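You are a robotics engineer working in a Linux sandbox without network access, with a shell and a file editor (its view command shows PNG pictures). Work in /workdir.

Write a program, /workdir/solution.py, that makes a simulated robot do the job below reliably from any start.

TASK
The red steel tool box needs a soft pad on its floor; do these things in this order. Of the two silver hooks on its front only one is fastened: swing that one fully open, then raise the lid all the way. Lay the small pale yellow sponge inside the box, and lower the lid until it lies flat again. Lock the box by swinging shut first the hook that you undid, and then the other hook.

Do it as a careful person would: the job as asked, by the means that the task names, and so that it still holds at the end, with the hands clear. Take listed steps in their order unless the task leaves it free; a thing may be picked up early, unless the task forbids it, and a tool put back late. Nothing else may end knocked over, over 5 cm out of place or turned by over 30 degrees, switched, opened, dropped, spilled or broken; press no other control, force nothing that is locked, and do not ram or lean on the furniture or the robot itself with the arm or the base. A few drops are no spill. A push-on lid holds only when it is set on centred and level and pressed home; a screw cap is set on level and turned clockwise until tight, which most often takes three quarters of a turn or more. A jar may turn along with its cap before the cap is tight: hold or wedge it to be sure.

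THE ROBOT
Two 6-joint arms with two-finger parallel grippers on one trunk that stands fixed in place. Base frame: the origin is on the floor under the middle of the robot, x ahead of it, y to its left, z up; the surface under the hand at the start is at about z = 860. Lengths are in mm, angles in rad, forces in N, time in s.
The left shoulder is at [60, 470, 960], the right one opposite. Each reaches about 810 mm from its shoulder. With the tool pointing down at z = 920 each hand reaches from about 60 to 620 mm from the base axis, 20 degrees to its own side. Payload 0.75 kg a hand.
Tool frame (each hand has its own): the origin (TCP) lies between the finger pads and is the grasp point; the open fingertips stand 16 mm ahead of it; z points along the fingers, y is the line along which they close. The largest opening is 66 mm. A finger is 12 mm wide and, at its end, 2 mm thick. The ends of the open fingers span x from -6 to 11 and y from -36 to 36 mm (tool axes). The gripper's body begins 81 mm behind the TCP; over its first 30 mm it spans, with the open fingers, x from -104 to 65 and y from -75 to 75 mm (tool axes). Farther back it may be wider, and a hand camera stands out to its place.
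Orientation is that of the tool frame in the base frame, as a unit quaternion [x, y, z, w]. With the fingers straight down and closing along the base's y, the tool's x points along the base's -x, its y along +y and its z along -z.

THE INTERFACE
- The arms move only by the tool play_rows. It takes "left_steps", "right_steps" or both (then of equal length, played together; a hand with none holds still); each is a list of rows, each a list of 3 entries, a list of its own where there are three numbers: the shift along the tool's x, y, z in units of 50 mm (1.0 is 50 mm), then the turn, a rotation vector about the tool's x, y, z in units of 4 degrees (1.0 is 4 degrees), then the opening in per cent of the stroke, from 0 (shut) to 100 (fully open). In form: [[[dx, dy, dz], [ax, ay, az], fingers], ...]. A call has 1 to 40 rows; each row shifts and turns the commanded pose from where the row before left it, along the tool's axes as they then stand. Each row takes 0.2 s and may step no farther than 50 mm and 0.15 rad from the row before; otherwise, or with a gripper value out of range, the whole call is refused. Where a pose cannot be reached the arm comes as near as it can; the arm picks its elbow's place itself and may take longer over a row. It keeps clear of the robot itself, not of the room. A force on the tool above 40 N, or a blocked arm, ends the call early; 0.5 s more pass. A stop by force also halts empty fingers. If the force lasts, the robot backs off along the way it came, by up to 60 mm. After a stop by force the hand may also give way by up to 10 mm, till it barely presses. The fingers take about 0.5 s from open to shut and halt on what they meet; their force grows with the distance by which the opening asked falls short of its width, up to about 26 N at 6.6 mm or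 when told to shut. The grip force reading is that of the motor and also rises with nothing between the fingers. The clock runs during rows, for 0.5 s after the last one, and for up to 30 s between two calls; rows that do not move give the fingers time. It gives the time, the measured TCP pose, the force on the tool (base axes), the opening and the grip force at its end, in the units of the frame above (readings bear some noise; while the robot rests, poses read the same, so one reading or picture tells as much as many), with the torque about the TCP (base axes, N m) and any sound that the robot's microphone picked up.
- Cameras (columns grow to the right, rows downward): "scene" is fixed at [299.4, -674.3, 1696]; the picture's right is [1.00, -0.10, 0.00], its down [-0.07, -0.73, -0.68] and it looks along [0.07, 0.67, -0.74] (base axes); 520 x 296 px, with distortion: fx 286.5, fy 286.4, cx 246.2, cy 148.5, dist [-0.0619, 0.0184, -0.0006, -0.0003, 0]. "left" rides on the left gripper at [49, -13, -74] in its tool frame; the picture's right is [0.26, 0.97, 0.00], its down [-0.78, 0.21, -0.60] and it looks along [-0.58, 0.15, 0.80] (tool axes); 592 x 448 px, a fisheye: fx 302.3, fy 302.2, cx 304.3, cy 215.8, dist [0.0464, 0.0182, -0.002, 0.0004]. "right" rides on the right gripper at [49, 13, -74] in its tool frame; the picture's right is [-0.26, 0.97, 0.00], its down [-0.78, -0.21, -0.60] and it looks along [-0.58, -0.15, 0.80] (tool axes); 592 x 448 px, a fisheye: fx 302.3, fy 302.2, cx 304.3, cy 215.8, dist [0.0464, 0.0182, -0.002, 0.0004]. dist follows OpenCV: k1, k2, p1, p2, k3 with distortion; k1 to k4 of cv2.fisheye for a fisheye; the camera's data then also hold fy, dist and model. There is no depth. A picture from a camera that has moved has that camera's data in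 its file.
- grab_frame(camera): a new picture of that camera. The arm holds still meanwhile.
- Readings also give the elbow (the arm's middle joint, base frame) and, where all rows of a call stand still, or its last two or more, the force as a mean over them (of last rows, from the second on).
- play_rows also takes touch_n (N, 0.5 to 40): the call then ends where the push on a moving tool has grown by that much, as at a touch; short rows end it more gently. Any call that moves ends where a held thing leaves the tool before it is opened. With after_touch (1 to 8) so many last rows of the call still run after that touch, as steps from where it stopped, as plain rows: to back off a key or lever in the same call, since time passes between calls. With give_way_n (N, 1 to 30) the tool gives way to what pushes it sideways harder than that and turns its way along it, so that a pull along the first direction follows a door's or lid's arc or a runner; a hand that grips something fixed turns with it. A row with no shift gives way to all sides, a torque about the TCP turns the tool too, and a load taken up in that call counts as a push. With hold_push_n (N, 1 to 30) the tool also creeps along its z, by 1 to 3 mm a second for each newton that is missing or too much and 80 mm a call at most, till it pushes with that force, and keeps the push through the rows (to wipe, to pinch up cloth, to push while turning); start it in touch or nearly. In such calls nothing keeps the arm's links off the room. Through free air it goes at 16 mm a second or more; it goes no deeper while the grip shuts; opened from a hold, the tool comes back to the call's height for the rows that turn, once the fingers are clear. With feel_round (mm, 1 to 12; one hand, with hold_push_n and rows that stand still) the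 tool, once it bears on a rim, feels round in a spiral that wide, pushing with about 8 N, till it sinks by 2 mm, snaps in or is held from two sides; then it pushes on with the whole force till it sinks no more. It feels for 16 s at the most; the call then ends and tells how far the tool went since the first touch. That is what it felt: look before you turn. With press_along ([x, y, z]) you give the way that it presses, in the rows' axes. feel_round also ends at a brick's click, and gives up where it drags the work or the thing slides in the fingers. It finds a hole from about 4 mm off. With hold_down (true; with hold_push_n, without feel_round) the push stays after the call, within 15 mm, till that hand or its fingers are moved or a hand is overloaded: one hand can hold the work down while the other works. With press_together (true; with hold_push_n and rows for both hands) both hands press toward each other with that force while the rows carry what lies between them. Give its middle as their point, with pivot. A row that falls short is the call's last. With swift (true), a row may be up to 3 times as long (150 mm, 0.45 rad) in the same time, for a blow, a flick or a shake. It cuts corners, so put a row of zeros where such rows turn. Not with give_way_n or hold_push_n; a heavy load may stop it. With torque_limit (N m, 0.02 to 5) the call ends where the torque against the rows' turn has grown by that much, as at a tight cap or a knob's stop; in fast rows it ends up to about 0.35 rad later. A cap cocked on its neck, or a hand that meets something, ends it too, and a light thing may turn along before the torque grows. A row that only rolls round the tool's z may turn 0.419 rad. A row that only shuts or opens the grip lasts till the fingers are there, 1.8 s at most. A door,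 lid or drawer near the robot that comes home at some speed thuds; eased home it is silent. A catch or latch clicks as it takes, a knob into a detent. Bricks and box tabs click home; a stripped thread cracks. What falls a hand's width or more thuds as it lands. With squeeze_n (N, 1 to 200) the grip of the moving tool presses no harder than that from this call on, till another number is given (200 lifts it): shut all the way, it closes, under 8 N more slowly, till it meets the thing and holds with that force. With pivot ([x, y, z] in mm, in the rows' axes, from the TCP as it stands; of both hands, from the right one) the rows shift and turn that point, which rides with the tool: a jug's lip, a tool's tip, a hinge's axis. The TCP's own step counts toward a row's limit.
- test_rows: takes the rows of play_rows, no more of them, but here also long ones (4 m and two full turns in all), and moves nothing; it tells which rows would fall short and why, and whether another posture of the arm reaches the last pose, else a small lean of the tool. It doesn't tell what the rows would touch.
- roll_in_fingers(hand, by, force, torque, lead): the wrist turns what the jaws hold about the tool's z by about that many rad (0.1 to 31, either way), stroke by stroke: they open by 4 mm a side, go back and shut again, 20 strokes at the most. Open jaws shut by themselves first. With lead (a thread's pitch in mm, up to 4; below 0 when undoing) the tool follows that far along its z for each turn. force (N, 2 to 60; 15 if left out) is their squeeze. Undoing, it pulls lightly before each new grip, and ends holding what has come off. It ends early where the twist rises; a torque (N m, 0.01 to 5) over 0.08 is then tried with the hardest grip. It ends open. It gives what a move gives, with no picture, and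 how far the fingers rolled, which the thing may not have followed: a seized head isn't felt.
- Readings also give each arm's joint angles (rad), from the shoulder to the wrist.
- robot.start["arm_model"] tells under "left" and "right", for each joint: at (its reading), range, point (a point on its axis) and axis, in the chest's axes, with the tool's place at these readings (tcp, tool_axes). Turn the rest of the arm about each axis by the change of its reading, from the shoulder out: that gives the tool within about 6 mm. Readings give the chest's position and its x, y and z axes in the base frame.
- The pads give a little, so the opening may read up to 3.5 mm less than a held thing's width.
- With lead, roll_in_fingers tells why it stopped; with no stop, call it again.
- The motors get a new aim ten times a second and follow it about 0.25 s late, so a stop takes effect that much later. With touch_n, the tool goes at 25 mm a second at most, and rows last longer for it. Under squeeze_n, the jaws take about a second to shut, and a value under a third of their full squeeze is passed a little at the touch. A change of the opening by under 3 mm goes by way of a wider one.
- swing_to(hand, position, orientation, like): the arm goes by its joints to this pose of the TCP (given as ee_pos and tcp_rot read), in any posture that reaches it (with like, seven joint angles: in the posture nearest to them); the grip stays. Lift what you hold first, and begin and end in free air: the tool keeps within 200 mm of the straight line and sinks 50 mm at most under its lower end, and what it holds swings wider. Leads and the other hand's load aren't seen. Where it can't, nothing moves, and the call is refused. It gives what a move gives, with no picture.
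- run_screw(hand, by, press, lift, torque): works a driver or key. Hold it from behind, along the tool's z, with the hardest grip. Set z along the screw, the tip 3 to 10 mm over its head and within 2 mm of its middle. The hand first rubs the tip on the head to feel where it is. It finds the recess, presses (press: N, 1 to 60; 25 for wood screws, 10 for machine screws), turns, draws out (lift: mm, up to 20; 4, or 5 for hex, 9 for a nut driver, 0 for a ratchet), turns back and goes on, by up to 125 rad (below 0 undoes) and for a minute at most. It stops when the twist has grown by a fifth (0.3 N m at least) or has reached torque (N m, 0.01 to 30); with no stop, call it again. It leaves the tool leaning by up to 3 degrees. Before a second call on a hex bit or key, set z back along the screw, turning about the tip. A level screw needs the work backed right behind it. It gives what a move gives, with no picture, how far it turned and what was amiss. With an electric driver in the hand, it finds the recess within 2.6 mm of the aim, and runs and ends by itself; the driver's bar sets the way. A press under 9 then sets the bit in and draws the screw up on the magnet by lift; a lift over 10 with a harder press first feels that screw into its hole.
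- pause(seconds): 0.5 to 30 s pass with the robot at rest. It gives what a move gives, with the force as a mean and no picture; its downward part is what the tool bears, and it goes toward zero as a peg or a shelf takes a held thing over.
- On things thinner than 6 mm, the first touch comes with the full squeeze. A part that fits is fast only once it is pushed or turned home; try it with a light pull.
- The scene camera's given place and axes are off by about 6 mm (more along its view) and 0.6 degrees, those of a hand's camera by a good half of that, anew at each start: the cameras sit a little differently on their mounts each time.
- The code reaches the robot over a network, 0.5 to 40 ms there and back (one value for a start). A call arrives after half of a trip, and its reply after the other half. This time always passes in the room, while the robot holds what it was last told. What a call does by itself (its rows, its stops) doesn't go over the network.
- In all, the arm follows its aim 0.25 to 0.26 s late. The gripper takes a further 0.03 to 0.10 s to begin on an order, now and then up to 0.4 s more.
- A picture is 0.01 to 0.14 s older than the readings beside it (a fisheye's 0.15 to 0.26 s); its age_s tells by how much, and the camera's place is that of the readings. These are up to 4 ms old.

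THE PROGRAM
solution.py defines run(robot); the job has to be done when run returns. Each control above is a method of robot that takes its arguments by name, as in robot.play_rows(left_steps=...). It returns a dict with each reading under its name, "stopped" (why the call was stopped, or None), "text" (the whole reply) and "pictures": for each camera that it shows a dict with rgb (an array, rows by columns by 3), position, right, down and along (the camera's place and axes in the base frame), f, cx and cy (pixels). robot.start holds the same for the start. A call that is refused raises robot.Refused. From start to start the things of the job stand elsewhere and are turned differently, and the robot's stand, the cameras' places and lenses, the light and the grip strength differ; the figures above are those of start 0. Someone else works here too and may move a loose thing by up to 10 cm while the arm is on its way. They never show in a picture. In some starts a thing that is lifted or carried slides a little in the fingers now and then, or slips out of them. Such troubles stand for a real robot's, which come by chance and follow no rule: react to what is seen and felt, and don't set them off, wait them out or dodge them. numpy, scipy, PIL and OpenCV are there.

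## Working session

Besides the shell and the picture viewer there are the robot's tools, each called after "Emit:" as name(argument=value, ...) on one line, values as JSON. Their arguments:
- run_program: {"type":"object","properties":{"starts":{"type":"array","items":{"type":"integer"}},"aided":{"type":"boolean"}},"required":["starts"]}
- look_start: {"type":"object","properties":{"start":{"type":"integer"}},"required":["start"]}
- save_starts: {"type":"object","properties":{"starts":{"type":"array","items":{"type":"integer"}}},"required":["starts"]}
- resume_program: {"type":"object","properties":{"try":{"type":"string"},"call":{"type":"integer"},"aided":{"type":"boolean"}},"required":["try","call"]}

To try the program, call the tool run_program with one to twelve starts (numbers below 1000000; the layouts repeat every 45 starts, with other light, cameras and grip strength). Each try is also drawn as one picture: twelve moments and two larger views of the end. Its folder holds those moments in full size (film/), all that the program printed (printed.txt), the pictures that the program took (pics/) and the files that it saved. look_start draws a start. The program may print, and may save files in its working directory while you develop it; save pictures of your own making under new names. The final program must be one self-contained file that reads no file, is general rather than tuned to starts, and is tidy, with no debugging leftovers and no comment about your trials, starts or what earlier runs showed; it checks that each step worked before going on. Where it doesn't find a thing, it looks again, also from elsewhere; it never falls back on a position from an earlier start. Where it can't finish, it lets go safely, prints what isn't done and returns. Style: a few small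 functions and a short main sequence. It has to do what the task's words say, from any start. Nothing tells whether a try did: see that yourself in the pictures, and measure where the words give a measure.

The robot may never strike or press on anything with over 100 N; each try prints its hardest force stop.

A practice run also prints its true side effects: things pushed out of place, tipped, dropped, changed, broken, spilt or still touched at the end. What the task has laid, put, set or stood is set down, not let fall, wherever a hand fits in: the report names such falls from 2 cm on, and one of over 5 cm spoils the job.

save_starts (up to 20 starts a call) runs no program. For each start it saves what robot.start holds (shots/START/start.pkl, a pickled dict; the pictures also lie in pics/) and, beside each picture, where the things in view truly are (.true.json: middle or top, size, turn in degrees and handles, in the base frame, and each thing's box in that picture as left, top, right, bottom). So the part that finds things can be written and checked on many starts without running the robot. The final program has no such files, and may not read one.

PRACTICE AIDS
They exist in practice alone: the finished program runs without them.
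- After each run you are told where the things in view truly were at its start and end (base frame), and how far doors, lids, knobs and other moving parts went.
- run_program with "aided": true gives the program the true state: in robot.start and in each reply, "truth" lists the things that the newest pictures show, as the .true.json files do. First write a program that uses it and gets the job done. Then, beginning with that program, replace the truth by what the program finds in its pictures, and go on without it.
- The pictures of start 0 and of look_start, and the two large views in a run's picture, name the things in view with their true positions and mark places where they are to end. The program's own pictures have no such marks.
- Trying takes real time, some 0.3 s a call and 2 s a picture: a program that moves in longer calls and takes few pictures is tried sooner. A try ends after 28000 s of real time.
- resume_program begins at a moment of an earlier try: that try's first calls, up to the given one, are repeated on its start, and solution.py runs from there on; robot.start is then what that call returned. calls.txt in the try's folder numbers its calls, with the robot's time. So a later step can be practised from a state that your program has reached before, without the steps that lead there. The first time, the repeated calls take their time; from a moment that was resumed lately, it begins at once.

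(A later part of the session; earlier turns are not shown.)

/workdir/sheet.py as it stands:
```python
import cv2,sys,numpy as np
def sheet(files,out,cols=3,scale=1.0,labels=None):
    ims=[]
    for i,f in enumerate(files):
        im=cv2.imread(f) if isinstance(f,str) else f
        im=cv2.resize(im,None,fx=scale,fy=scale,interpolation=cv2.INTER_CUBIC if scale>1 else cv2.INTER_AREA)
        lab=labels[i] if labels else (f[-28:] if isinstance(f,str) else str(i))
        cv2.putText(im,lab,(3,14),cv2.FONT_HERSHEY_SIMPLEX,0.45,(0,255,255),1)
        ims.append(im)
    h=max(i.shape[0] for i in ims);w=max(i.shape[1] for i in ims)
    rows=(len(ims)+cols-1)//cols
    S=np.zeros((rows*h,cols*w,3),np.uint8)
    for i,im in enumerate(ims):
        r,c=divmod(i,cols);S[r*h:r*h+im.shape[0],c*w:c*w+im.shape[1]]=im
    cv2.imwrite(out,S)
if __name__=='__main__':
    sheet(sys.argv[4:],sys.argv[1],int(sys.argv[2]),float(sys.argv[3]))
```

View /tmp/a.png

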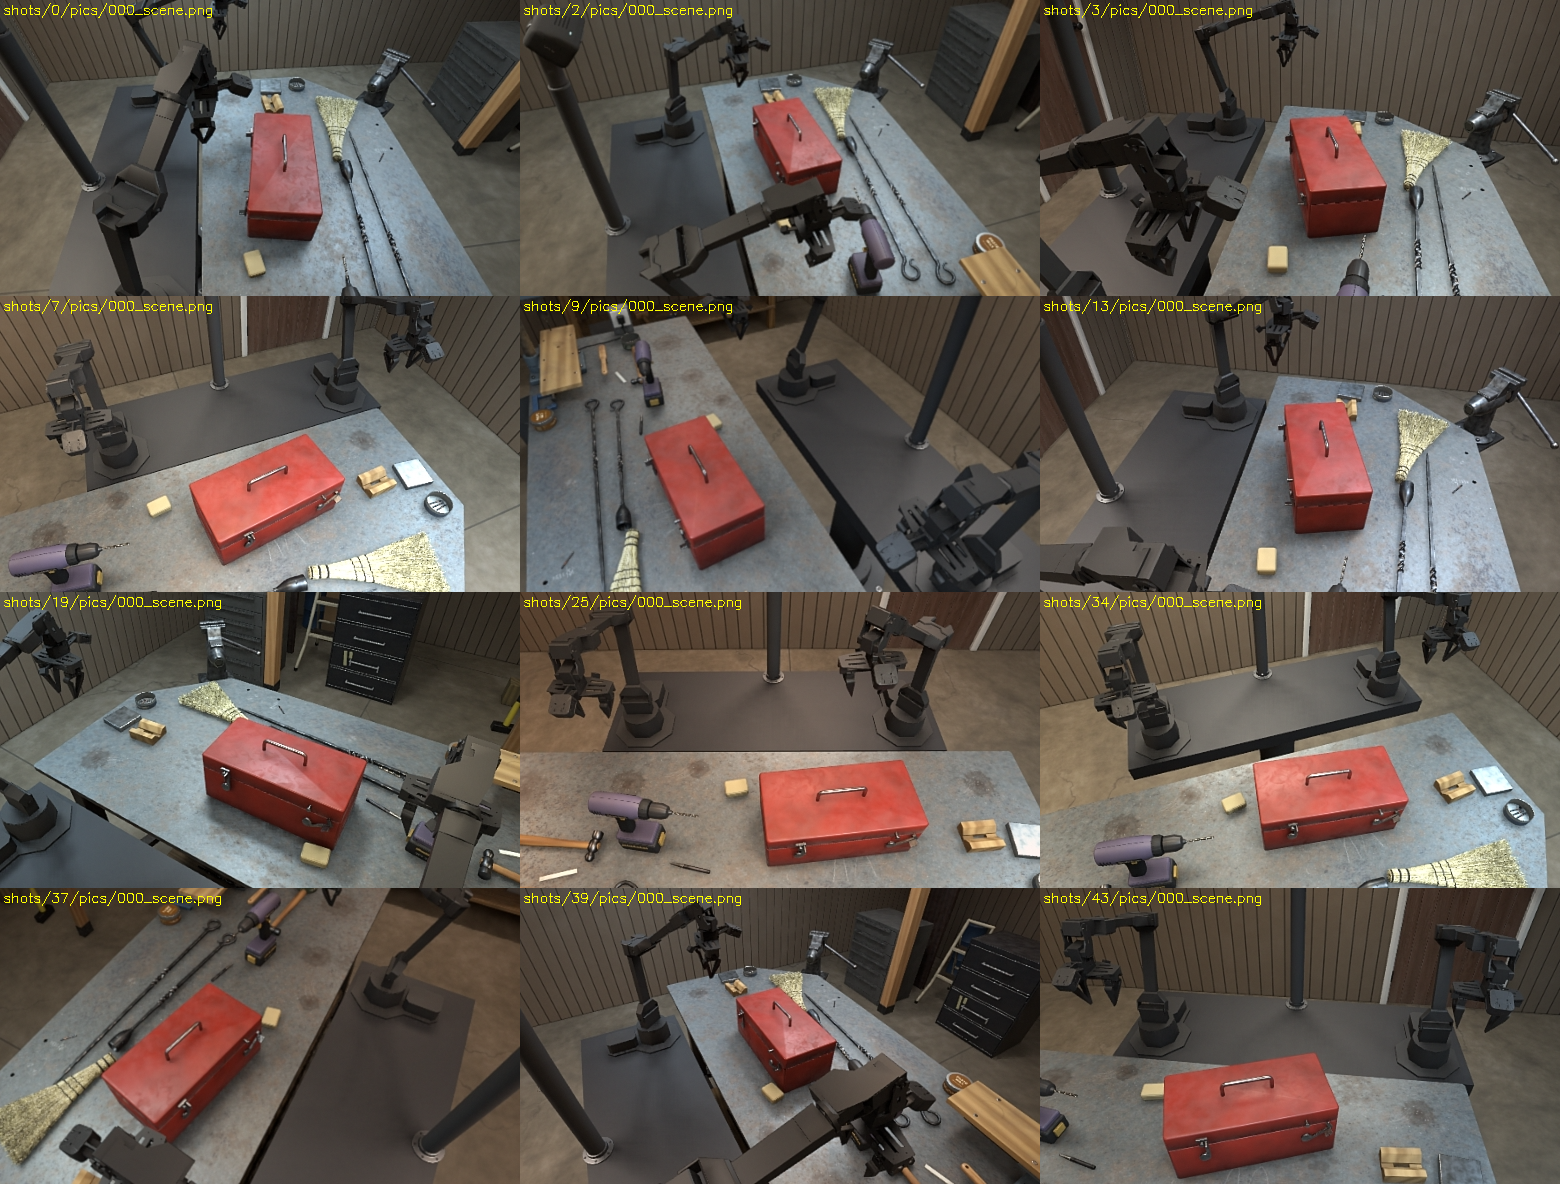

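```bash
cd /workdir; cat > tab2.py <<'E'
import json,pickle,numpy as np,sys
np.set_printoptions(precision=1,suppress=True,linewidth=200)
rows=[]
for s in range(45):
    t=json.load(open(f'shots/{s}/pics/000_scene.true.json'))
    T={x['name']:x for x in t['things']}
    st=pickle.load(open(f'shots/{s}/start.pkl','rb'))
    b=T['tool box']; 
    L=T['left tool box latch'];R=T['right tool box latch'];D=T['tool box lid']
    c=np.array(b['centre']);c[2]=860
    u=np.array(L['pivot'])-np.array(R['pivot']);u/=np.linalg.norm(u)
    yaw=np.arctan2(-u[1],-u[0])
    Rm=np.array([[np.cos(yaw),-np.sin(yaw),0],[np.sin(yaw),np.cos(yaw),0],[0,0,1]])
    f=lambda p:Rm.T@(np.array(p)-c)
    row=np.concatenate([f(L['pivot']),f(L['handles'][0]),f(R['pivot']),f(R['handles'][0]),f(D['pivot']),f(D['handles'][0]),f(L['centre']),f(R['centre']),f(D['centre'])])
    rows.append(row)
    print(s,round(np.degrees(yaw),1),b['yaw'],c[:2],L['pivot'],R['pivot'],Rm.T@L['axis'],Rm.T@R['axis'],Rm.T@D['axis'],f(T['waxing sponge']['centre']),st['pictures']['scene']['position'],st['pictures']['scene']['f'],st['pictures']['scene']['rgb'].shape[:2])
rows=np.array(rows)
print(rows.mean(0).reshape(-1,3));print(rows.std(0).reshape(-1,3))
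E
python3 tab2.py
```

```text
0 -99.8 -100.0 [ 472. -103.] [386.0, 33.0, 945.0] [345.0, -204.0, 945.0] [-0.  1.  0.] [-0.  1.  0.] [-1. -0.  0.] [283.9 -74.7  14. ] [ 299.4 -674.3 1696. ] 286.5 (296, 520)
1 97.2 97.0 [456. -96.] [578.0, -202.0, 945.0] [548.0, 36.0, 945.0] [-0.  1.  0.] [-0.  1.  0.] [-1. -0.  0.] [-258.6  139.4   14. ] [ 928.7 -225.5 1796.2] 317.3 (296, 520)
2 -86.9 -87.0 [468. 111.] [354.0, 225.0, 945.0] [367.0, -15.0, 945.0] [0. 1. 0.] [0. 1. 0.] [-1.  0.  0.] [ 274.2 -133.    14. ] [  80.8 -930.4 1921.5] 389.8 (296, 520)
3 -73.2 -73.0 [504.  94.] [366.0, 177.0, 945.0] [435.0, -52.0, 945.0] [-0.  1.  0.] [-0.  1.  0.] [-1. -0.  0.] [ 270.6 -190.2   14. ] [ 525.6 -797.4 1566.6] 349.7 (296, 520)
4 -90.5 -90.0 [475. 133.] [368.0, 254.0, 945.0] [366.0, 14.0, 945.0] [0. 1. 0.] [0. 1. 0.] [-1.  0.  0.] [ 304.  -122.5   14. ] [ 198.8 -793.8 2079.9] 389.8 (296, 520)
5 -91.9 -92.0 [479. 104.] [375.0, 227.0, 945.0] [367.0, -13.0, 945.0] [-0.  1.  0.] [-0.  1.  0.] [-1. -0.  0.] [ 278.1 -119.8   14. ] [ 152.1 -550.8 1789.9] 361.2 (296, 520)
6 -86.7 -87.0 [486. 130.] [371.0, 244.0, 945.0] [385.0, 4.0, 945.0] [-0.  1.  0.] [-0.  1.  0.] [-1. -0.  0.] [ 241.7 -150.3   14. ] [ 318.5  977.8 1740.1] 389.8 (296, 520)
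7 98.1 98.0 [471. -53.] [595.0, -157.0, 945.0] [561.0, 81.0, 945.0] [0. 1. 0.] [0. 1. 0.] [-1.  0.  0.] [-296.7  164.6   14. ] [ 925.1 -281.6 1797.6] 326.8 (296, 520)
8 -91.9 -92.0 [468. 124.] [364.0, 247.0, 945.0] [356.0, 7.0, 945.0] [-0.  1.  0.] [-0.  1.  0.] [-1. -0.  0.] [ 297.8 -108.1   14. ] [ 228.8 -655.2 1736.7] 361.3 (296, 520)
9 94.3 94.0 [581. -40.] [698.0, -152.0, 945.0] [680.0, 88.0, 945.0] [0. 1. 0.] [0. 1. 0.] [-1.  0.  0.] [-319.3  155.3   14. ] [ 682.2  645.6 1777.2] 367.8 (296, 520)
10 81.9 82.0 [520.  58.] [610.0, -76.0, 945.0] [644.0, 162.0, 945.0] [-0.  1.  0.] [-0.  1.  0.] [-1. -0.  0.] [-292.2   79.5   14. ] [1176.3 -290.1 1580. ] 382.4 (296, 520)
11 81.1 81.0 [521. -14.] [609.0, -149.0, 945.0] [646.0, 88.0, 945.0] [-0.  1.  0.] [-0.  1.  0.] [-1. -0.  0.] [-321.    72.4   14. ] [1434.1 -271.1 1862.1] 389.8 (296, 520)
12 -81.4 -81.0 [472. -86.] [347.0, 17.0, 945.0] [383.0, -221.0, 945.0] [-0.  1.  0.] [-0.  1.  0.] [-1. -0.  0.] [ 262.6 -163.1   14. ] [ 321.6 -715.4 1643.1] 292.6 (296, 520)
13 -75.6 -75.0 [456. 151.] [321.0, 241.0, 945.0] [381.0, 8.0, 945.0] [-0.  1.  0.] [-0.  1.  0.] [-1. -0.  0.] [ 284.4 -182.7   14. ] [ 487.6 -670.6 1732. ] 370.6 (296, 520)
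14 -80.7 -81.0 [469.  82.] [343.0, 183.0, 945.0] [382.0, -54.0, 945.0] [0. 1. 0.] [0. 1. 0.] [-1.  0.  0.] [ 229.3 -158.3   14. ] [-100.1  600.3 1632.4] 378.2 (296, 520)
15 87.1 87.0 [478.  83.] [580.0, -42.0, 945.0] [592.0, 197.0, 945.0] [-0.  1.  0.] [-0.  1.  0.] [-1. -0.  0.] [-259.1  115.2   14. ] [1012.4 -794.3 1899.9] 389.8 (296, 520)
16 95.5 95.0 [483. -92.] [602.0, -202.0, 945.0] [579.0, 37.0, 945.0] [0. 1. 0.] [0. 1. 0.] [-1.  0.  0.] [-264.  159.   14.] [1139.5 -118.  1628.6] 378.0 (296, 520)
17 98.1 98.0 [514. -58.] [638.0, -162.0, 945.0] [604.0, 76.0, 945.0] [0. 1. 0.] [0. 1. 0.] [-1.  0.  0.] [-243.2  149.9   14. ] [ 979.6 -572.3 1582.3] 341.1 (296, 520)
18 -85.5 -85.0 [460.  59.] [343.0, 170.0, 945.0] [362.0, -69.0, 945.0] [-0.  1.  0.] [-0.  1.  0.] [-1. -0.  0.] [ 319.2 -135.7   14. ] [-250.6 -833.9 1850.9] 389.8 (296, 520)
19 -89.5 -90.0 [ 490. -104.] [381.0, 15.0, 945.0] [383.0, -225.0, 945.0] [-0.  1.  0.] [-0.  1.  0.] [-1. -0.  0.] [ 164.8 -141.4   14. ] [-198.5 -384.2 1707.3] 370.9 (296, 520)
20 -95.5 -96.0 [481. -95.] [385.0, 35.0, 945.0] [362.0, -204.0, 945.0] [0. 1. 0.] [0. 1. 0.] [-1.  0.  0.] [ 286.3 -104.1   14. ] [ 412.7  818.6 1639.4] 389.8 (296, 520)
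21 -76.5 -77.0 [450.  96.] [317.0, 188.0, 945.0] [373.0, -45.0, 945.0] [0. 1. 0.] [0. 1. 0.] [-1.  0.  0.] [ 235.3 -159.4   14. ] [-177.6  506.7 1676.3] 379.2 (296, 520)
22 83.5 84.0 [530.  16.] [624.0, -115.0, 945.0] [651.0, 123.0, 945.0] [-0.  1.  0.] [-0.  1.  0.] [-1. -0.  0.] [-348.5   91.3   14. ] [1023.4 -512.6 1623.9] 360.4 (296, 520)
23 99.3 99.0 [477. 120.] [603.0, 19.0, 945.0] [564.0, 256.0, 945.0] [0. 1. 0.] [0. 1. 0.] [-1.  0.  0.] [-265.5  172.4   14. ] [ 937.1    2.2 1804.8] 350.9 (296, 520)
24 92.4 93.0 [538. -54.] [651.0, -169.0, 945.0] [641.0, 71.0, 945.0] [0. 1. 0.] [0. 1. 0.] [-1.  0.  0.] [-260.  149.   14.] [ 819.5 -626.3 1694. ] 344.3 (296, 520)
25 96.0 96.0 [470. 162.] [590.0, 54.0, 945.0] [565.0, 293.0, 945.0] [-0.  1.  0.] [-0.  1.  0.] [-1. -0.  0.] [-268.   148.7   14. ] [ 927.6  -21.  1835.1] 364.3 (296, 520)
26 84.0 84.0 [456.  14.] [551.0, -117.0, 945.0] [576.0, 122.0, 945.0] [0. 1. 0.] [0. 1. 0.] [-1.  0.  0.] [-293.5   75.9   14. ] [ 909.4  159.5 1835.8] 342.1 (296, 520)
27 -96.7 -97.0 [449. -80.] [356.0, 51.0, 945.0] [328.0, -187.0, 945.0] [0. 1. 0.] [0. 1. 0.] [-1.  0.  0.] [299.6 -64.4  14. ] [  91.6  862.3 2072.5] 389.8 (296, 520)
28 -89.5 -89.0 [480.  85.] [371.0, 204.0, 945.0] [373.0, -36.0, 945.0] [-0.  1.  0.] [-0.  1.  0.] [-1. -0.  0.] [ 253.9 -132.1   14. ] [ -90.5 -782.6 1969.7] 389.8 (296, 520)
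29 -83.5 -84.0 [521. 134.] [400.0, 241.0, 945.0] [427.0, 3.0, 945.0] [0. 1. 0.] [0. 1. 0.] [-1.  0.  0.] [ 238.7 -148.9   14. ] [ 533.9 -765.6 1617.5] 341.6 (296, 520)
30 84.5 85.0 [446. 124.] [542.0, -5.0, 945.0] [565.0, 234.0, 945.0] [-0.  1.  0.] [-0.  1.  0.] [-1. -0.  0.] [-301.8   67.4   14. ] [ 871.5 -584.9 1619.3] 389.8 (296, 520)
31 -79.4 -79.0 [506.  68.] [378.0, 166.0, 945.0] [422.0, -69.0, 945.0] [0. 1. 0.] [0. 1. 0.] [-1.  0.  0.] [ 263.6 -157.2   14. ] [ -97.9 -720.5 2047.4] 389.8 (296, 520)
32 -74.3 -74.0 [453. 122.] [316.0, 209.0, 945.0] [381.0, -22.0, 945.0] [0. 1. 0.] [0. 1. 0.] [-1.  0.  0.] [ 253.2 -178.2   14. ] [ 126.1 -520.5 1828.6] 357.6 (296, 520)
33 -88.8 -89.0 [502.  95.] [392.0, 213.0, 945.0] [397.0, -27.0, 945.0] [0. 1. 0.] [0. 1. 0.] [-1.  0.  0.] [ 261.8 -157.5   14. ] [ 317.7 1097.7 2189.6] 389.8 (296, 520)
34 81.9 82.0 [552.  -9.] [642.0, -143.0, 945.0] [676.0, 95.0, 945.0] [-0.  1.  0.] [-0.  1.  0.] [-1. -0.  0.] [-272.8   64.1   14. ] [1027.2 -280.2 1808.1] 341.4 (296, 520)
35 -88.6 -89.0 [478.  76.] [367.0, 194.0, 945.0] [373.0, -46.0, 945.0] [0. 1. 0.] [0. 1. 0.] [-1.  0.  0.] [ 342.7 -136.6   14. ] [ -40.2  441.8 1808.3] 389.8 (296, 520)
36 83.3 83.0 [484.  37.] [577.0, -95.0, 945.0] [605.0, 144.0, 945.0] [0. 1. 0.] [0. 1. 0.] [-1.  0.  0.] [-270.8  103.2   14. ] [ 887.7  -71.4 1808.4] 322.1 (296, 520)
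37 -101.5 -102.0 [468. 116.] [386.0, 255.0, 945.0] [338.0, 20.0, 945.0] [-0.  1.  0.] [-0.  1.  0.] [-1. -0.  0.] [303.8 -58.4  14. ] [  77.4  510.6 1828.7] 377.5 (296, 520)
38 -91.0 -91.0 [482. 107.] [376.0, 229.0, 945.0] [372.0, -11.0, 945.0] [0. 1. 0.] [0. 1. 0.] [-1.  0.  0.] [ 279.2 -127.4   14. ] [ -18.4 -923.9 1874.4] 389.8 (296, 520)
39 -90.5 -90.0 [488. 116.] [381.0, 237.0, 945.0] [379.0, -3.0, 945.0] [0. 1. 0.] [0. 1. 0.] [-1.  0.  0.] [ 187.1 -136.4   14. ] [  23.7 -640.5 1648.3] 294.5 (296, 520)
40 90.5 91.0 [460. 128.] [569.0, 9.0, 945.0] [567.0, 249.0, 945.0] [-0.  1.  0.] [-0.  1.  0.] [-1. -0.  0.] [-247.1  112.1   14. ] [ 986.9 -280.1 1723.6] 376.8 (296, 520)
41 88.8 89.0 [524. -10.] [629.0, -132.0, 945.0] [634.0, 108.0, 945.0] [-0.  1.  0.] [-0.  1.  0.] [-1. -0.  0.] [-312.5  117.5   14. ] [ 979.1 -125.1 1845.7] 360.4 (296, 520)
42 -89.0 -89.0 [472. 131.] [362.0, 249.0, 945.0] [366.0, 9.0, 945.0] [-0.  1.  0.] [-0.  1.  0.] [-1. -0.  0.] [ 248.9 -126.2   14. ] [  315.8 -1063.7  1815.8] 389.8 (296, 520)
43 109.5 110.0 [446. -59.] [588.0, -135.0, 945.0] [508.0, 91.0, 945.0] [-0.  1.  0.] [-0.  1.  0.] [-1. -0.  0.] [-261.1  194.3   14. ] [1053.9  108.9 1713.9] 378.6 (296, 520)
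44 -90.0 -90.0 [493. 100.] [385.0, 220.0, 945.0] [385.0, -20.0, 945.0] [0. 1. 0.] [0. 1. 0.] [-1.  0.  0.] [ 270. -143.   14.] [  81.5 -576.2 1733.9] 263.4 (296, 520)
[[-120.  -108.    85. ]
 [-110.5 -119.9  138. ]
 [ 120.  -108.    85. ]
 [ 170.6 -119.9  103. ]
 [  -0.   100.   120. ]
 [  -0.    -2.   200. ]
 [-115.  -109.7  114. ]
 [ 147.8 -109.5   95. ]
 [  -0.    -2.   157. ]]
[[0.5 0.2 0. ]
 [0.4 0.3 0. ]
 [0.5 0.2 0. ]
 [0.5 0.4 0. ]
 [0.4 0.2 0. ]
 [0.2 0.  0. ]
 [0.5 0.4 0. ]
 [0.4 0.4 0. ]
 [0.2 0.  0. ]]
```

```bash
cd /workdir; python3 - <<'E'
import cv2
from sheet import sheet
a=cv2.imread('shots/0/pics/000_right.png')[110:210,200:340]
b=cv2.imread('shots/19/pics/000_scene.png')[150:250,190:330]
b2=cv2.imread('shots/19/pics/000_scene.png')[170:270,260:400]
c=cv2.imread('shots/43/pics/000_scene.png')[190:290,110:250]
c2=cv2.imread('shots/43/pics/000_scene.png')[190:290,200:340]
d=cv2.imread('shots/36/pics/000_left.png')[100:200,200:340]
sheet([a,b,b2,c,c2,d],'/tmp/a.png',3,4)
E
```

```text
(no output)
```

View /tmp/a.png

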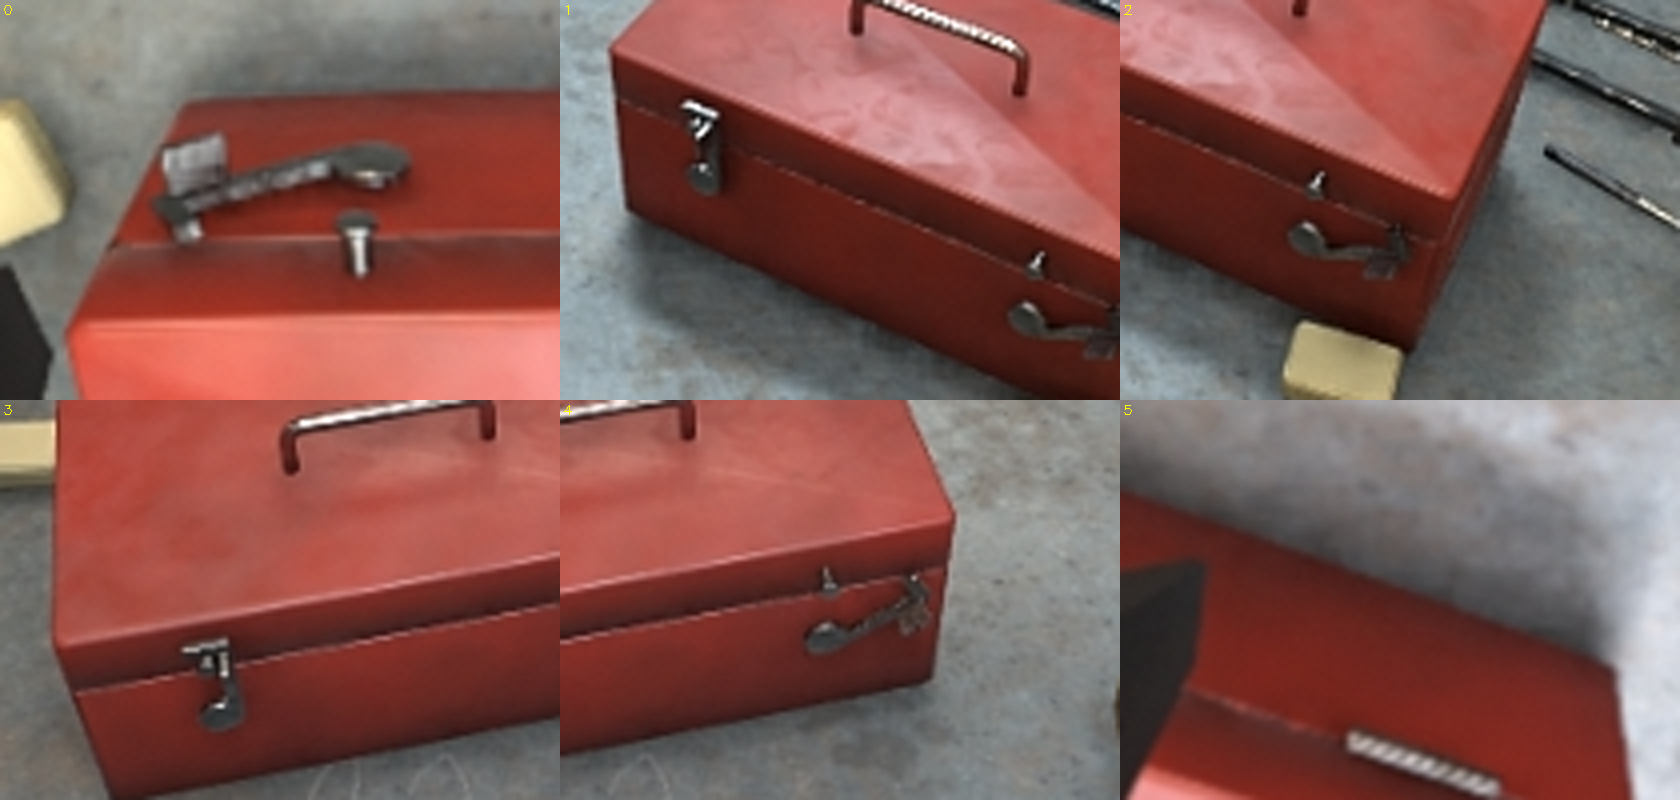

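```bash
mkdir -p /workdir/dev; cd /workdir; cat > dev/base.py <<'E'
import numpy as np, cv2, pickle, time
from scipy.spatial.transform import Rotation as Rot, Slerp
np.set_printoptions(precision=2, suppress=True, linewidth=200)
def pose(R, p):
    T = np.eye(4); T[:3,:3] = R; T[:3,3] = p; return T
def unit(v):
    v = np.asarray(v, float); return v/np.linalg.norm(v)
def frame(z, x):
    z = unit(z); x = unit(np.asarray(x,float) - z*np.dot(x, z)); return np.column_stack([x, np.cross(z, x), z])
def read_pose(r, h):
    return pose(Rot.from_quat(r[h+'_tcp_rot']).as_matrix(), r[h+'_ee_pos'])
def diff(A,B):
    return B[:3,3]-A[:3,3], np.degrees(Rot.from_matrix(B[:3,:3]@A[:3,:3].T).as_rotvec())
LOG=[]
class Arm:
    def __init__(s, robot, h):
        s.robot=robot; s.h=h; s.last=robot.start; s.cmd=read_pose(robot.start,h); s.grip=100
    def rows(s, poses, step=30, turn=0.12):
        rows=[]; A=s.cmd
        for B in poses:
            d=np.linalg.norm(B[:3,3]-A[:3,3]); rv=Rot.from_matrix(A[:3,:3].T@B[:3,:3]).as_rotvec()
            n=max(1,int(np.ceil(max(d/step,np.linalg.norm(rv)/turn))))
            P=A
            for i in range(1,n+1):
                Q=pose(A[:3,:3]@Rot.from_rotvec(rv*i/n).as_matrix(), A[:3,3]+(B[:3,3]-A[:3,3])*i/n)
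                rows.append([list(map(float,P[:3,:3].T@(Q[:3,3]-P[:3,3])/50)), list(map(float,np.degrees(rv/n)/4)), float(s.grip)]); P=Q
            A=B
        return rows
    def go(s, poses, grip=None, step=30, turn=0.12, say=True, **kw):
        if isinstance(poses,np.ndarray): poses=[poses]
        if grip is not None: s.grip=grip
        rows=s.rows(poses,step,turn)
        for i in range(0,len(rows),40):
            r=s.robot.play_rows(**{s.h+'_steps':rows[i:i+40]},**kw); s.last=r
            if r['stopped']: break
        s.cmd=poses[-1].copy()
        M=read_pose(r,s.h)
        if say: print(s.h,'t',r['clock'],'cmd',s.cmd[:3,3],'err',*diff(s.cmd,M),'F',r[s.h+'_ft_force'],'w',r[s.h+'_gripper_width'],r[s.h+'_finger_force'],'stop',r['stopped'],'q',r[s.h+'_joint angles'],r.get('sound',''),list(r.get('pictures',{})))
        if r['stopped']: s.cmd=M; print(r['text'])
        return r
    def swing(s,T,like=None):
        kw={} if like is None else {'like':list(map(float,like))}
        r=s.robot.swing_to(hand=s.h,position=list(map(float,T[:3,3])),orientation=list(map(float,Rot.from_matrix(T[:3,:3]).as_quat())),**kw)
        s.cmd=T.copy(); s.last=r
        print(s.h,'swing t',r['clock'],'cmd',s.cmd[:3,3],'err',*diff(s.cmd,read_pose(r,s.h)),'stop',r['stopped'],'q',r[s.h+'_joint angles'])
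        return r
def snap(robot,cam,tag=''):
    r=robot.grab_frame(camera=cam); LOG.append((tag,cam,r)); 
    with open('log.pkl','wb') as f: pickle.dump(LOG,f)
    return r
def truth(r):
    t=r['truth']; t=t['things'] if isinstance(t,dict) else t
    return {x['name']:x for x in t}
def box_true(r):
    T=truth(r); L=T['left tool box latch'];R=T['right tool box latch']
    u=unit(np.array(R['pivot'])-np.array(L['pivot'])); c=np.array(T['tool box']['centre']); c[2]=860
    return pose(frame([0,0,1],u),c)
E
cat > dev/e1.py <<'E'
def run(robot):
    print(type(robot.start['truth']), [m for m in dir(robot) if not m.startswith('_')])
    B=box_true(robot.start); print(B)
    R=Arm(robot,'right'); L=Arm(robot,'left')
    for i in range(3): r=R.go(R.cmd)
    print(r['text']); print(r.keys())
    def at(p,z,x): return B@pose(frame(z,x),p)
    for p,z,x in [([140,-130,260],[0,0,-1],[0,-1,0]),([140,-125,190],[0,0,-1],[0,-1,0]),([140,-140,150],[0,0.3,-1],[0,-1,0]),([140,-150,125],[0,0.6,-1],[0,-1,0]),([100,-150,140],[0.4,0.2,-1],[0,-1,0]),([180,-150,140],[-0.5,0.2,-1],[0,-1,0]),([140,-135,175],[0,-0.4,-1],[0,-1,0]),([140,-130,260],[0,0,-1],[0,-1,0]),([60,-50,300],[0,0,-1],[0,-1,0])]:
        R.go(at(p,z,x)); r=snap(robot,'right')
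    print(r['text'])
    R.go(at([260,-150,300],[0,0,-1],[0,-1,0]),grip=0); snap(robot,'right')
    L.go(at([-120,-130,260],[0,0,-1],[0,-1,0]));snap(robot,'left')
    for p,z,x in [([-115,-125,190],[0,0,-1],[0,-1,0]),([-115,-145,160],[0,0.3,-1],[0,-1,0]),([-115,-150,135],[0,0.6,-1],[0,-1,0]),([-135,-150,160],[0.6,0.2,-1],[0,-1,0]),([-95,-150,160],[-0.3,0.2,-1],[0,-1,0]),([-115,-125,185],[0,-0.5,-1],[0,-1,0])]:
        L.go(at(p,z,x)); r=snap(robot,'left')
    snap(robot,'scene')
E
cat dev/base.py dev/e1.py > solution.py
```

```text
(no output)
```

Emit:
run_program(starts=[0], aided=true)

```text
start 0: the program ran to its end; ended at 31 s after 38 calls; force stops 0; side effects: none; picture: runs/005_start0/film.png
truly, at the start (base frame, mm): left tool box latch middle [383.0, 28.0, 974.0], turned to 0.0 degrees (shut 0.0, open 60.0); tool box lid middle [470.0, -103.0, 1017.0], turned to -0.0 degrees (shut 0.0, open 105.0); waxing sponge middle [350.0, -370.0, 874.0]; tool box middle [472.0, -103.0, 922.0], turned -100.0 degrees; right tool box latch middle [339.0, -231.0, 955.0], turned to 60.0 degrees (shut 0.0, open 60.0); steel bench block middle [530.0, 470.0, 870.0], turned -97.0 degrees; wooden vee block middle [515.0, 330.0, 876.0], turned -86.0 degrees
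truly, at the end (base frame, mm): left tool box latch middle [383.0, 28.0, 974.0], turned to 0.0 degrees (shut 0.0, open 60.0); tool box lid middle [470.0, -103.0, 1017.0], turned to -0.0 degrees (shut 0.0, open 105.0); waxing sponge middle [350.0, -370.0, 874.0]; tool box middle [472.0, -103.0, 922.0], turned -100.0 degrees; right tool box latch middle [339.0, -231.0, 955.0], turned to 60.0 degrees (shut 0.0, open 60.0); drill chuck middle [527.0, -531.0, 1058.0], turned to 0.0 degrees (shut 0.0, open 360.0); wooden vee block middle [515.0, 330.0, 876.0], turned -86.0 degrees; broom head middle [731.0, 66.0, 877.0], turned -107.0 degrees
truly, parts that move: left tool box latch turns from 0 (shut) to 60 (open) degrees: 0 at the start, 0 to 0 on the way, 0 at the end; tool box lid turns from 0 (shut) to 105 (open) degrees: -0 at the start, -0 to -0 on the way, -0 at the end; right tool box latch turns from 0 (shut) to 60 (open) degrees: 60 at the start, 60 to 60 on the way, 60 at the end; drill chuck turns from 0 (shut) to 360 (open) degrees: 0 at the start, 0 to 0 on the way, 0 at the end; drill trigger slides from 0 (shut) to 8 (open) mm: -0 at the start, -0 to -0 on the way, -0 at the end; drill battery release latch turns from 0 (shut) to 14 (open) degrees: -0 at the start, -0 to -0 on the way, -0 at the end; drill direction switch slides from -5 (shut) to 5 (open) mm: 5 at the start, 5 to 5 on the way, 5 at the end
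8 -3.  ] [-0.45  0.87 -0.33] F [7.0, 13.5, 1.4] w 66.0 0.1 stop None q [1.094, -0.096, 0.0, 2.042, -0.571, 1.108, 1.504]  []
right t 8.9 cmd [ 307.15 -175.97 1000.  ] err [-1.05 -2.03  2.7 ] [ 0.69 -0.37  0.41] F [-8.3, -14.5, -5.5] w 66.0 0.0 stop None q [1.03, 0.255, 0.0, 1.484, -0.311, 1.676, 1.171]  []
right t 11.1 cmd [ 293.51 -254.8  1000.  ] err [ 1.49 -0.1  -3.1 ] [-0.5   0.83  0.39] F [10.1, 8.3, 3.8] w 66.0 0.2 stop None q [0.623, -0.377, 0.0, 2.241, 0.251, 0.85, 0.707]  []
right t 13.1 cmd [ 315.11 -217.94 1035.  ] err [-0.81 -2.86  0.4 ] [ 0.65 -0.34 -0.01] F [-13.6, -9.3, -7.4] w 66.0 0.1 stop None q [0.621, 0.147, 0.0, 1.513, 0.279, 1.737, 0.801]  []
right t 14.5 cmd [ 320.04 -218.79 1120.  ] err [  2.36   0.39 -11.2 ] [-0.54  1.77  0.17] F [0.1, 0.1, -9.5] w 66.0 0.0 stop None q [0.756, 0.047, 0.0, 1.351, 0.017, 1.773, 0.925]  []
right t 16.1 cmd [ 412.5 -153.6 1160. ] err [-13.5  -8.3  -6. ] [ 0.45 -0.15  0.17] F [-18.6, -17.1, -20.5] w 66.0 0.0 stop None q [0.735, 0.567, 0.0, 0.391, 0.007, 2.176, 0.906]  []
taken
right t 18.4 cmd [ 279.87 -333.63 1160.  ] err [-9.57 -5.97 -6.7 ] [0.24 0.09 0.17] F [9.8, 6.7, 8.3] w 0.0 18.8 stop None q [0.552, -0.325, 0.0, 1.592, 0.005, 1.874, 0.719]  []
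left t 22.0 cmd [ 364.36   37.4  1120.  ] err [-8.96 47.5   1.  ] [ 0.56 -0.16  0.98] F [-3.2, 5.3, -0.3] w 66.1 0.0 stop None q [0.92, 0.724, 0.0, 0.22, -0.01, 2.203, 0.759]  []
left t 23.2 cmd [ 368.43   31.62 1050.  ] err [ -6.03  44.28 -16.1 ] [2.27 0.96 0.87] F [17.6, -23.6, 7.9] w 66.1 0.1 stop None q [0.922, 0.559, 0.0, 0.843, -0.01, 1.784, 0.763]  []
left t 24.4 cmd [ 348.73   35.03 1020.  ] err [ -5.43  43.87 -14.3 ] [1.95 0.97 1.05] F [10.7, -17.2, 3.5] w 66.1 0.1 stop None q [1.037, 0.326, 0.0, 1.333, -0.232, 1.337, 0.916]  []
left t 25.6 cmd [343.8   35.89 995.  ] err [ -6.7   44.81 -12.  ] [2.02 0.79 1.07] F [8.0, -16.6, 1.0] w 66.1 0.0 stop None q [1.133, 0.244, 0.0, 1.597, -0.508, 1.075, 1.164]  []
left t 27.4 cmd [ 347.21   55.59 1020.  ] err [ -4.31  43.01 -11.1 ] [1.74 0.21 0.83] F [10.7, -12.3, 0.3] w 66.1 0.1 stop None q [0.794, 0.098, 0.0, 1.714, 0.377, 0.915, 0.515]  []
left t 29.4 cmd [ 340.39   16.18 1020.  ] err [-6.89 46.12 -0.5 ] [-0.03 -0.11  1.26] F [-10.4, 21.8, -7.5] w 66.1 0.1 stop None q [1.108, 0.572, 0.0, 0.908, -0.33, 1.78, 0.881]  []
left t 31.0 cmd [ 368.43   31.62 1045.  ] err [-18.23  40.98  -9.  ] [  3.8  -14.16  -1.12] F [-14.2, 17.7, -8.4] w 66.1 0.1 stop None q [0.909, 0.831, 0.0, 0.361, 0.093, 2.192, 0.789]  []
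```

```bash
cd /workdir; ls runs/005_start0 runs/005_start0/pics | head -40; head -c 3500 runs/005_start0/printed.txt; head -c 1000 runs/005_start0/calls.txt; python3 sheet.py /tmp/a.png 3 1 $(ls runs/005_start0/pics/*right.png | head -11 | tail -9)
```

```text
runs/005_start0:
calls.txt
film
film.png
log.pkl
pics
printed.txt
solution.py

runs/005_start0/pics:
000_left.json
000_left.png
000_right.json
000_right.png
000_scene.json
000_scene.png
005_right.json
005_right.png
007_right.json
007_right.png
010_right.json
010_right.png
012_right.json
012_right.png
014_right.json
014_right.png
017_right.json
017_right.png
019_right.json
019_right.png
021_right.json
021_right.png
023_right.json
023_right.png
026_right.json
026_right.png
029_left.json
029_left.png
031_left.json
031_left.png
<class 'list'> ['Refused', 'start']
[[  -0.17    0.99    0.    472.  ]
 [  -0.99   -0.17    0.   -103.  ]
 [   0.      0.      1.    860.  ]
 [   0.      0.      0.      1.  ]]
right t 0.8 cmd [ 242.5 -159.1 1215.6] err [0. 0. 0.] [0. 0. 0.] F [3.3, 5.0, 5.6] w 66.0 0.0 stop None q [1.04, 0.195, 0.0, 0.761, 0.0, 2.19, 1.038]  []
right t 1.5 cmd [ 242.5 -159.1 1215.6] err [ 0.   0.  -0.1] [0. 0. 0.] F [2.6, 3.0, 5.6] w 66.0 0.0 stop None q [1.04, 0.195, 0.0, 0.761, 0.0, 2.19, 1.038]  []
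right t 2.2 cmd [ 242.5 -159.1 1215.6] err [ 0.   0.  -0.1] [0. 0. 0.] F [2.5, 2.5, 4.6] w 66.0 0.1 stop None q [1.04, 0.195, 0.0, 0.761, 0.0, 2.19, 1.038]  []
clock: 2.2
left_ee_pos: [300.4, 469.9, 1158.0]
left_tcp_rot: [-0.001, 1.0, 0.001, -0.004]
left_ft_force: [-0.3, -0.6, -1.3]
left_mean force: [-0.69, -0.69, -0.88]
left_ft_torque: [0.02, -0.26, -0.01]
left_gripper_width: 66.1
left_finger_force: 0.1
left_joint angles: [0.002, -0.335, 0.0, 1.585, -0.002, 1.901, 0.002]
left_elbow: [17.9, 467.1, 1262.5]
right_ee_pos: [242.5, -159.1, 1215.5]
right_tcp_rot: [0.0, 1.0, -0.003, -0.001]
right_ft_force: [2.5, 2.5, 4.6]
right_mean force: [1.69, 3.51, 4.62]
right_ft_torque: [-0.15, 0.1, 0.03]
right_gripper_width: 66.0
right_finger_force: 0.1
right_joint angles: [1.04, 0.195, 0.0, 0.761, 0.0, 2.19, 1.038]
right_elbow: [118.9, -368.3, 1241.9]
right joints allow a turn about the tool's z of: [1.92, -4.014]
chest position: [0.1, 0.0, 960.0]
chest axes: [[1.0, 0.0, 0.0], [0.0, 1.0, 0.0], [0.0, 0.0, 1.0]]
dict_keys(['stopped', 'text', 'clock', 'left_ee_pos', 'left_tcp_rot', 'left_ft_force', 'left_mean force', 'left_ft_torque', 'left_gripper_width', 'left_finger_force', 'left_joint angles', 'left_elbow', 'right_ee_pos', 'right_tcp_rot', 'right_ft_force', 'right_mean force', 'right_ft_torque', 'right_gripper_width', 'right_finger_force', 'right_joint angles', 'right_elbow', "right joints allow a turn about the tool's z of", 'chest position', 'chest axes', 'truth', 'pictures'])
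right t 3.8 cmd [ 320.04 -218.79 1120.  ] err [ 2.36  6.29 -5.9 ] [-0.48  1.08  0.17] F [14.0, 13.2, 10.3] w 66.0 0.0 stop None q [0.773, 0.059, 0.0, 1.316, 0.007, 1.785, 0.941]  []
right t 5.0 cmd [ 324.96 -219.64 1050.  ] err [ 1.64  6.34 -6.4 ] [-0.61  0.97  0.17] F [12.9, 13.0, 5.7] w 66.0 0.1 stop None q [0.764, 0.051, 0.0, 1.566, 0.005, 1.548, 0.93]  []
right t 6.2 cmd [ 310.18 -217.09 1010.  ] err [ 0.02  1.19 -4.1 ] [-0.31  1.26  0.01] F [10.6, 12.0, 3.8] w 66.0 0.1 stop None q [0.929, -0.072, 0.0, 1.861, -0.257, 1.248, 1.168]  []
right t 7.4 cmd [ 300.33 -215.38  985.  ] err [ 0.37  0.98 -3.  ] [-0.45  0.87 -0.33] F [7.0, 13.5, 1.4] w 66.0 0.1 stop None q [1.094, -0.096, 0.0, 2.042, -0.571, 1.108, 1.504]  []
right t 8.9 cmd [ 307.15 -175.97 1000.  ] err [-1.05 -2.03  2.7 ] [ 0.69 -0.37  0.41] F [-8.3, -14.5, -5.5] w 66.0 0.0 stop None q [1.03, 0.255, 0.0, 1.484, -0.311, 1.676, 1.171]  []
right t 11.1 cmd [ 293.51 -254.8  1000.  ] err [ 1.49 -0.1  -3.1 ] [-0.5   0.83  0.39] F [10.1, 8.3, 3.8] w 66.0 0.2 stop None q [0.623, -0.377, 0.0, 2.241, 0.251, 0.85, 0.707]  []
right t 13.1 cmd [ 315.11 -217.94 1035.  ] err [-0.81 -2.86  0.4 ] [ 0.65 -0.34 -0.01] F [-13.6, -9.3, -7.4] w 66.0 0.1 stop None q [0.621, 0.147, 0.0, 1.513, 0.279, 1.737, 0.801]  []
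right t 14.5 cmd [ 320.04 -218.79 1120.  ] err [  2.36   0.39 -11.2 ] [-0.54  1.77  0.17] F [0.1, 0.1, -9.5] w 66.0 0.0 stop None q [0.756, 0.047, 0.0, 1.351, 0.017, 1.773, 0.925]  []
right t 16.1 cmd [ 412.5 -153.6 1160. ] err [-13.5  -8.3  -6. 1 0.8 s play_rows
2 1.5 s play_rows
3 2.2 s play_rows
4 3.8 s play_rows
5 3.8 s grab_frame
6 5.0 s play_rows
7 5.0 s grab_frame
8 6.2 s play_rows
9 6.2 s grab_frame
10 7.4 s play_rows
11 7.4 s grab_frame
12 8.9 s play_rows
13 9.0 s grab_frame
14 11.1 s play_rows
15 11.2 s grab_frame
16 13.1 s play_rows
17 13.2 s grab_frame
18 14.5 s play_rows
19 14.6 s grab_frame
20 16.1 s play_rows
21 16.2 s grab_frame
22 18.4 s play_rows
23 18.4 s grab_frame
24 22.0 s play_rows
25 22.0 s grab_frame
26 23.2 s play_rows
27 23.2 s grab_frame
28 24.4 s play_rows
29 24.4 s grab_frame
30 25.6 s play_rows
31 25.6 s grab_frame
32 27.4 s play_rows
33 27.4 s grab_frame
34 29.4 s play_rows
35 29.4 s grab_frame
36 31.0 s play_rows
37 31.0 s grab_frame
38 31.1 s grab_frame
```

View /tmp/a.png

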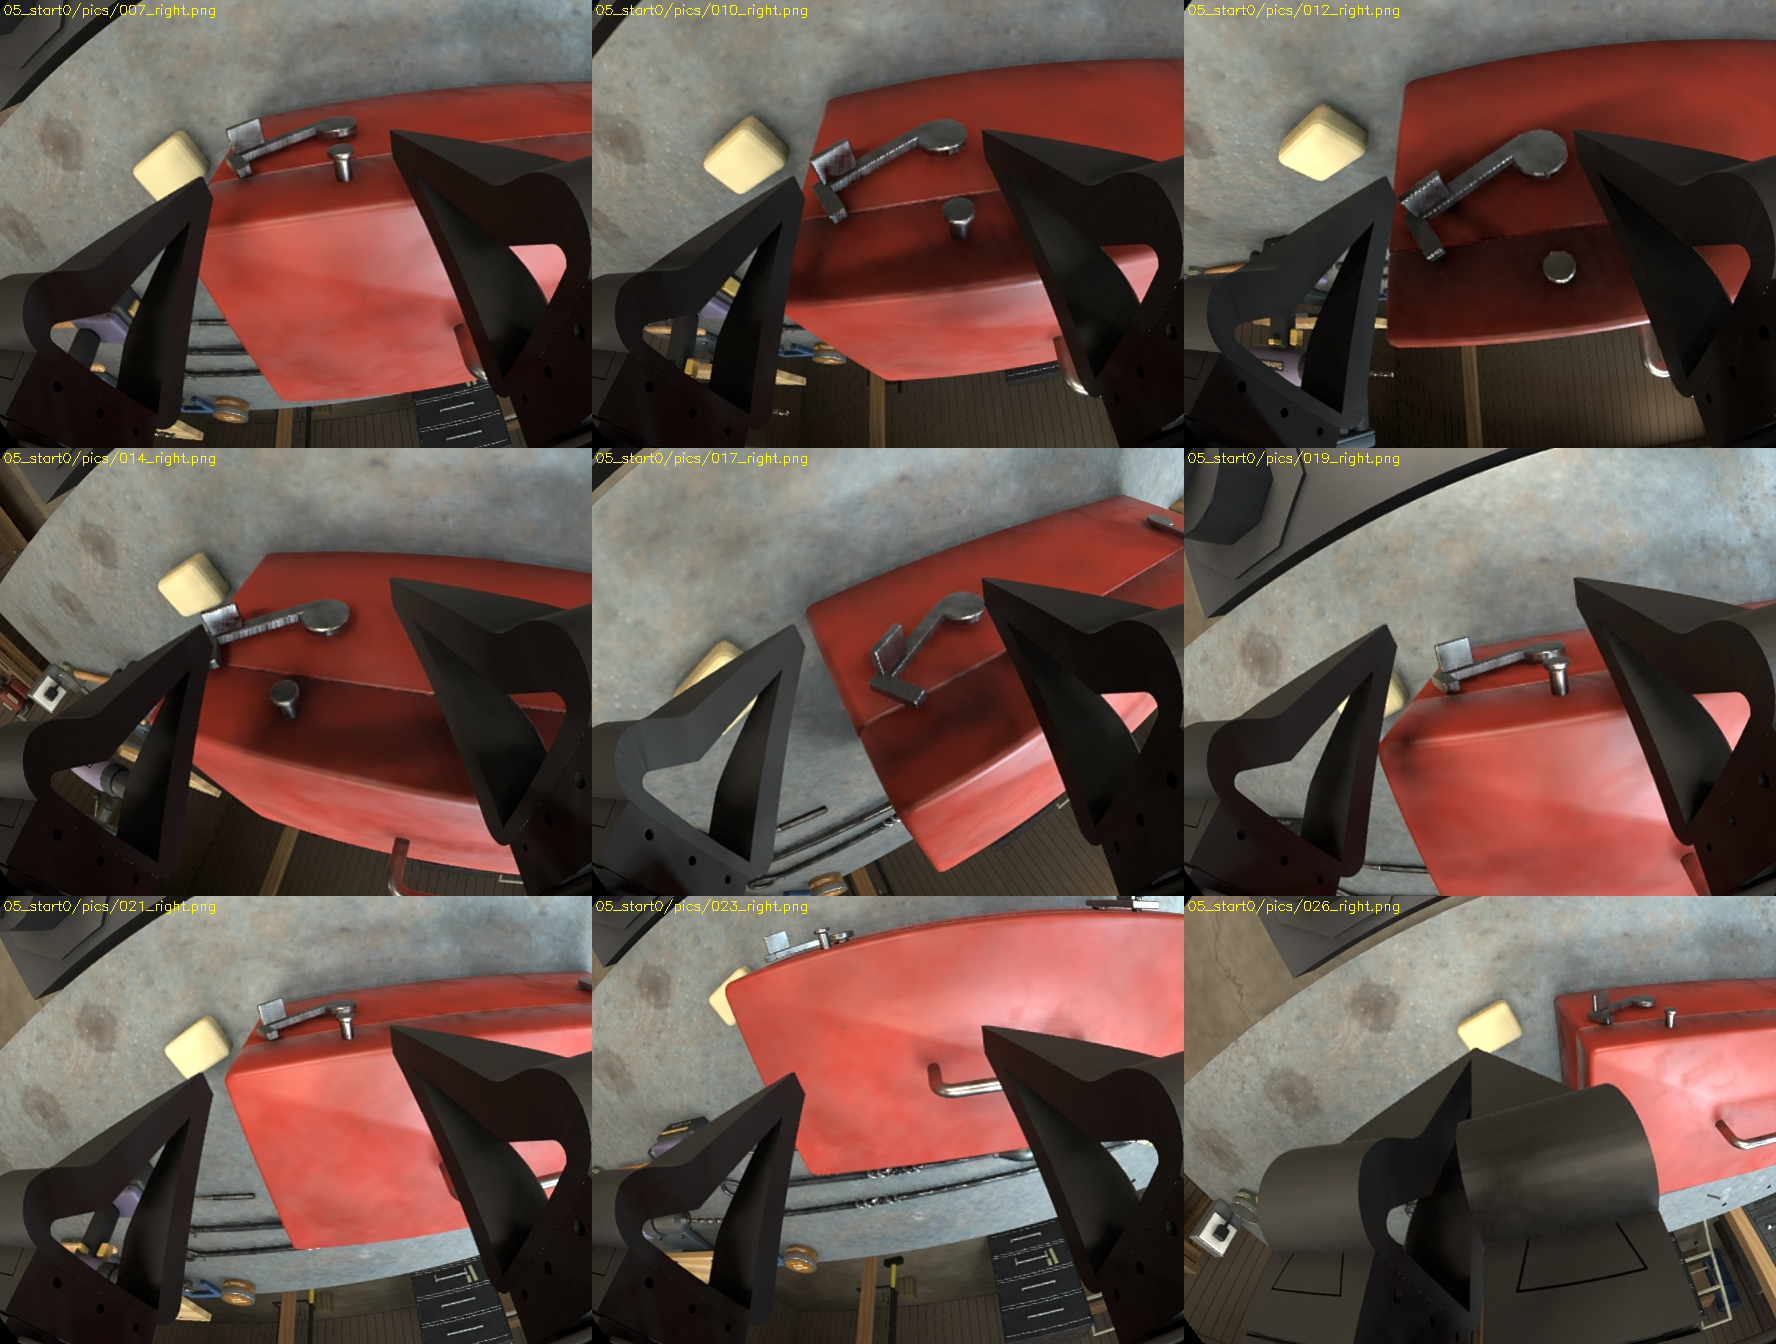

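```bash
cd /workdir; python3 sheet.py /tmp/a.png 3 1 $(ls runs/005_start0/pics/*left.png | tail -6)
```

```text
(no output)
```

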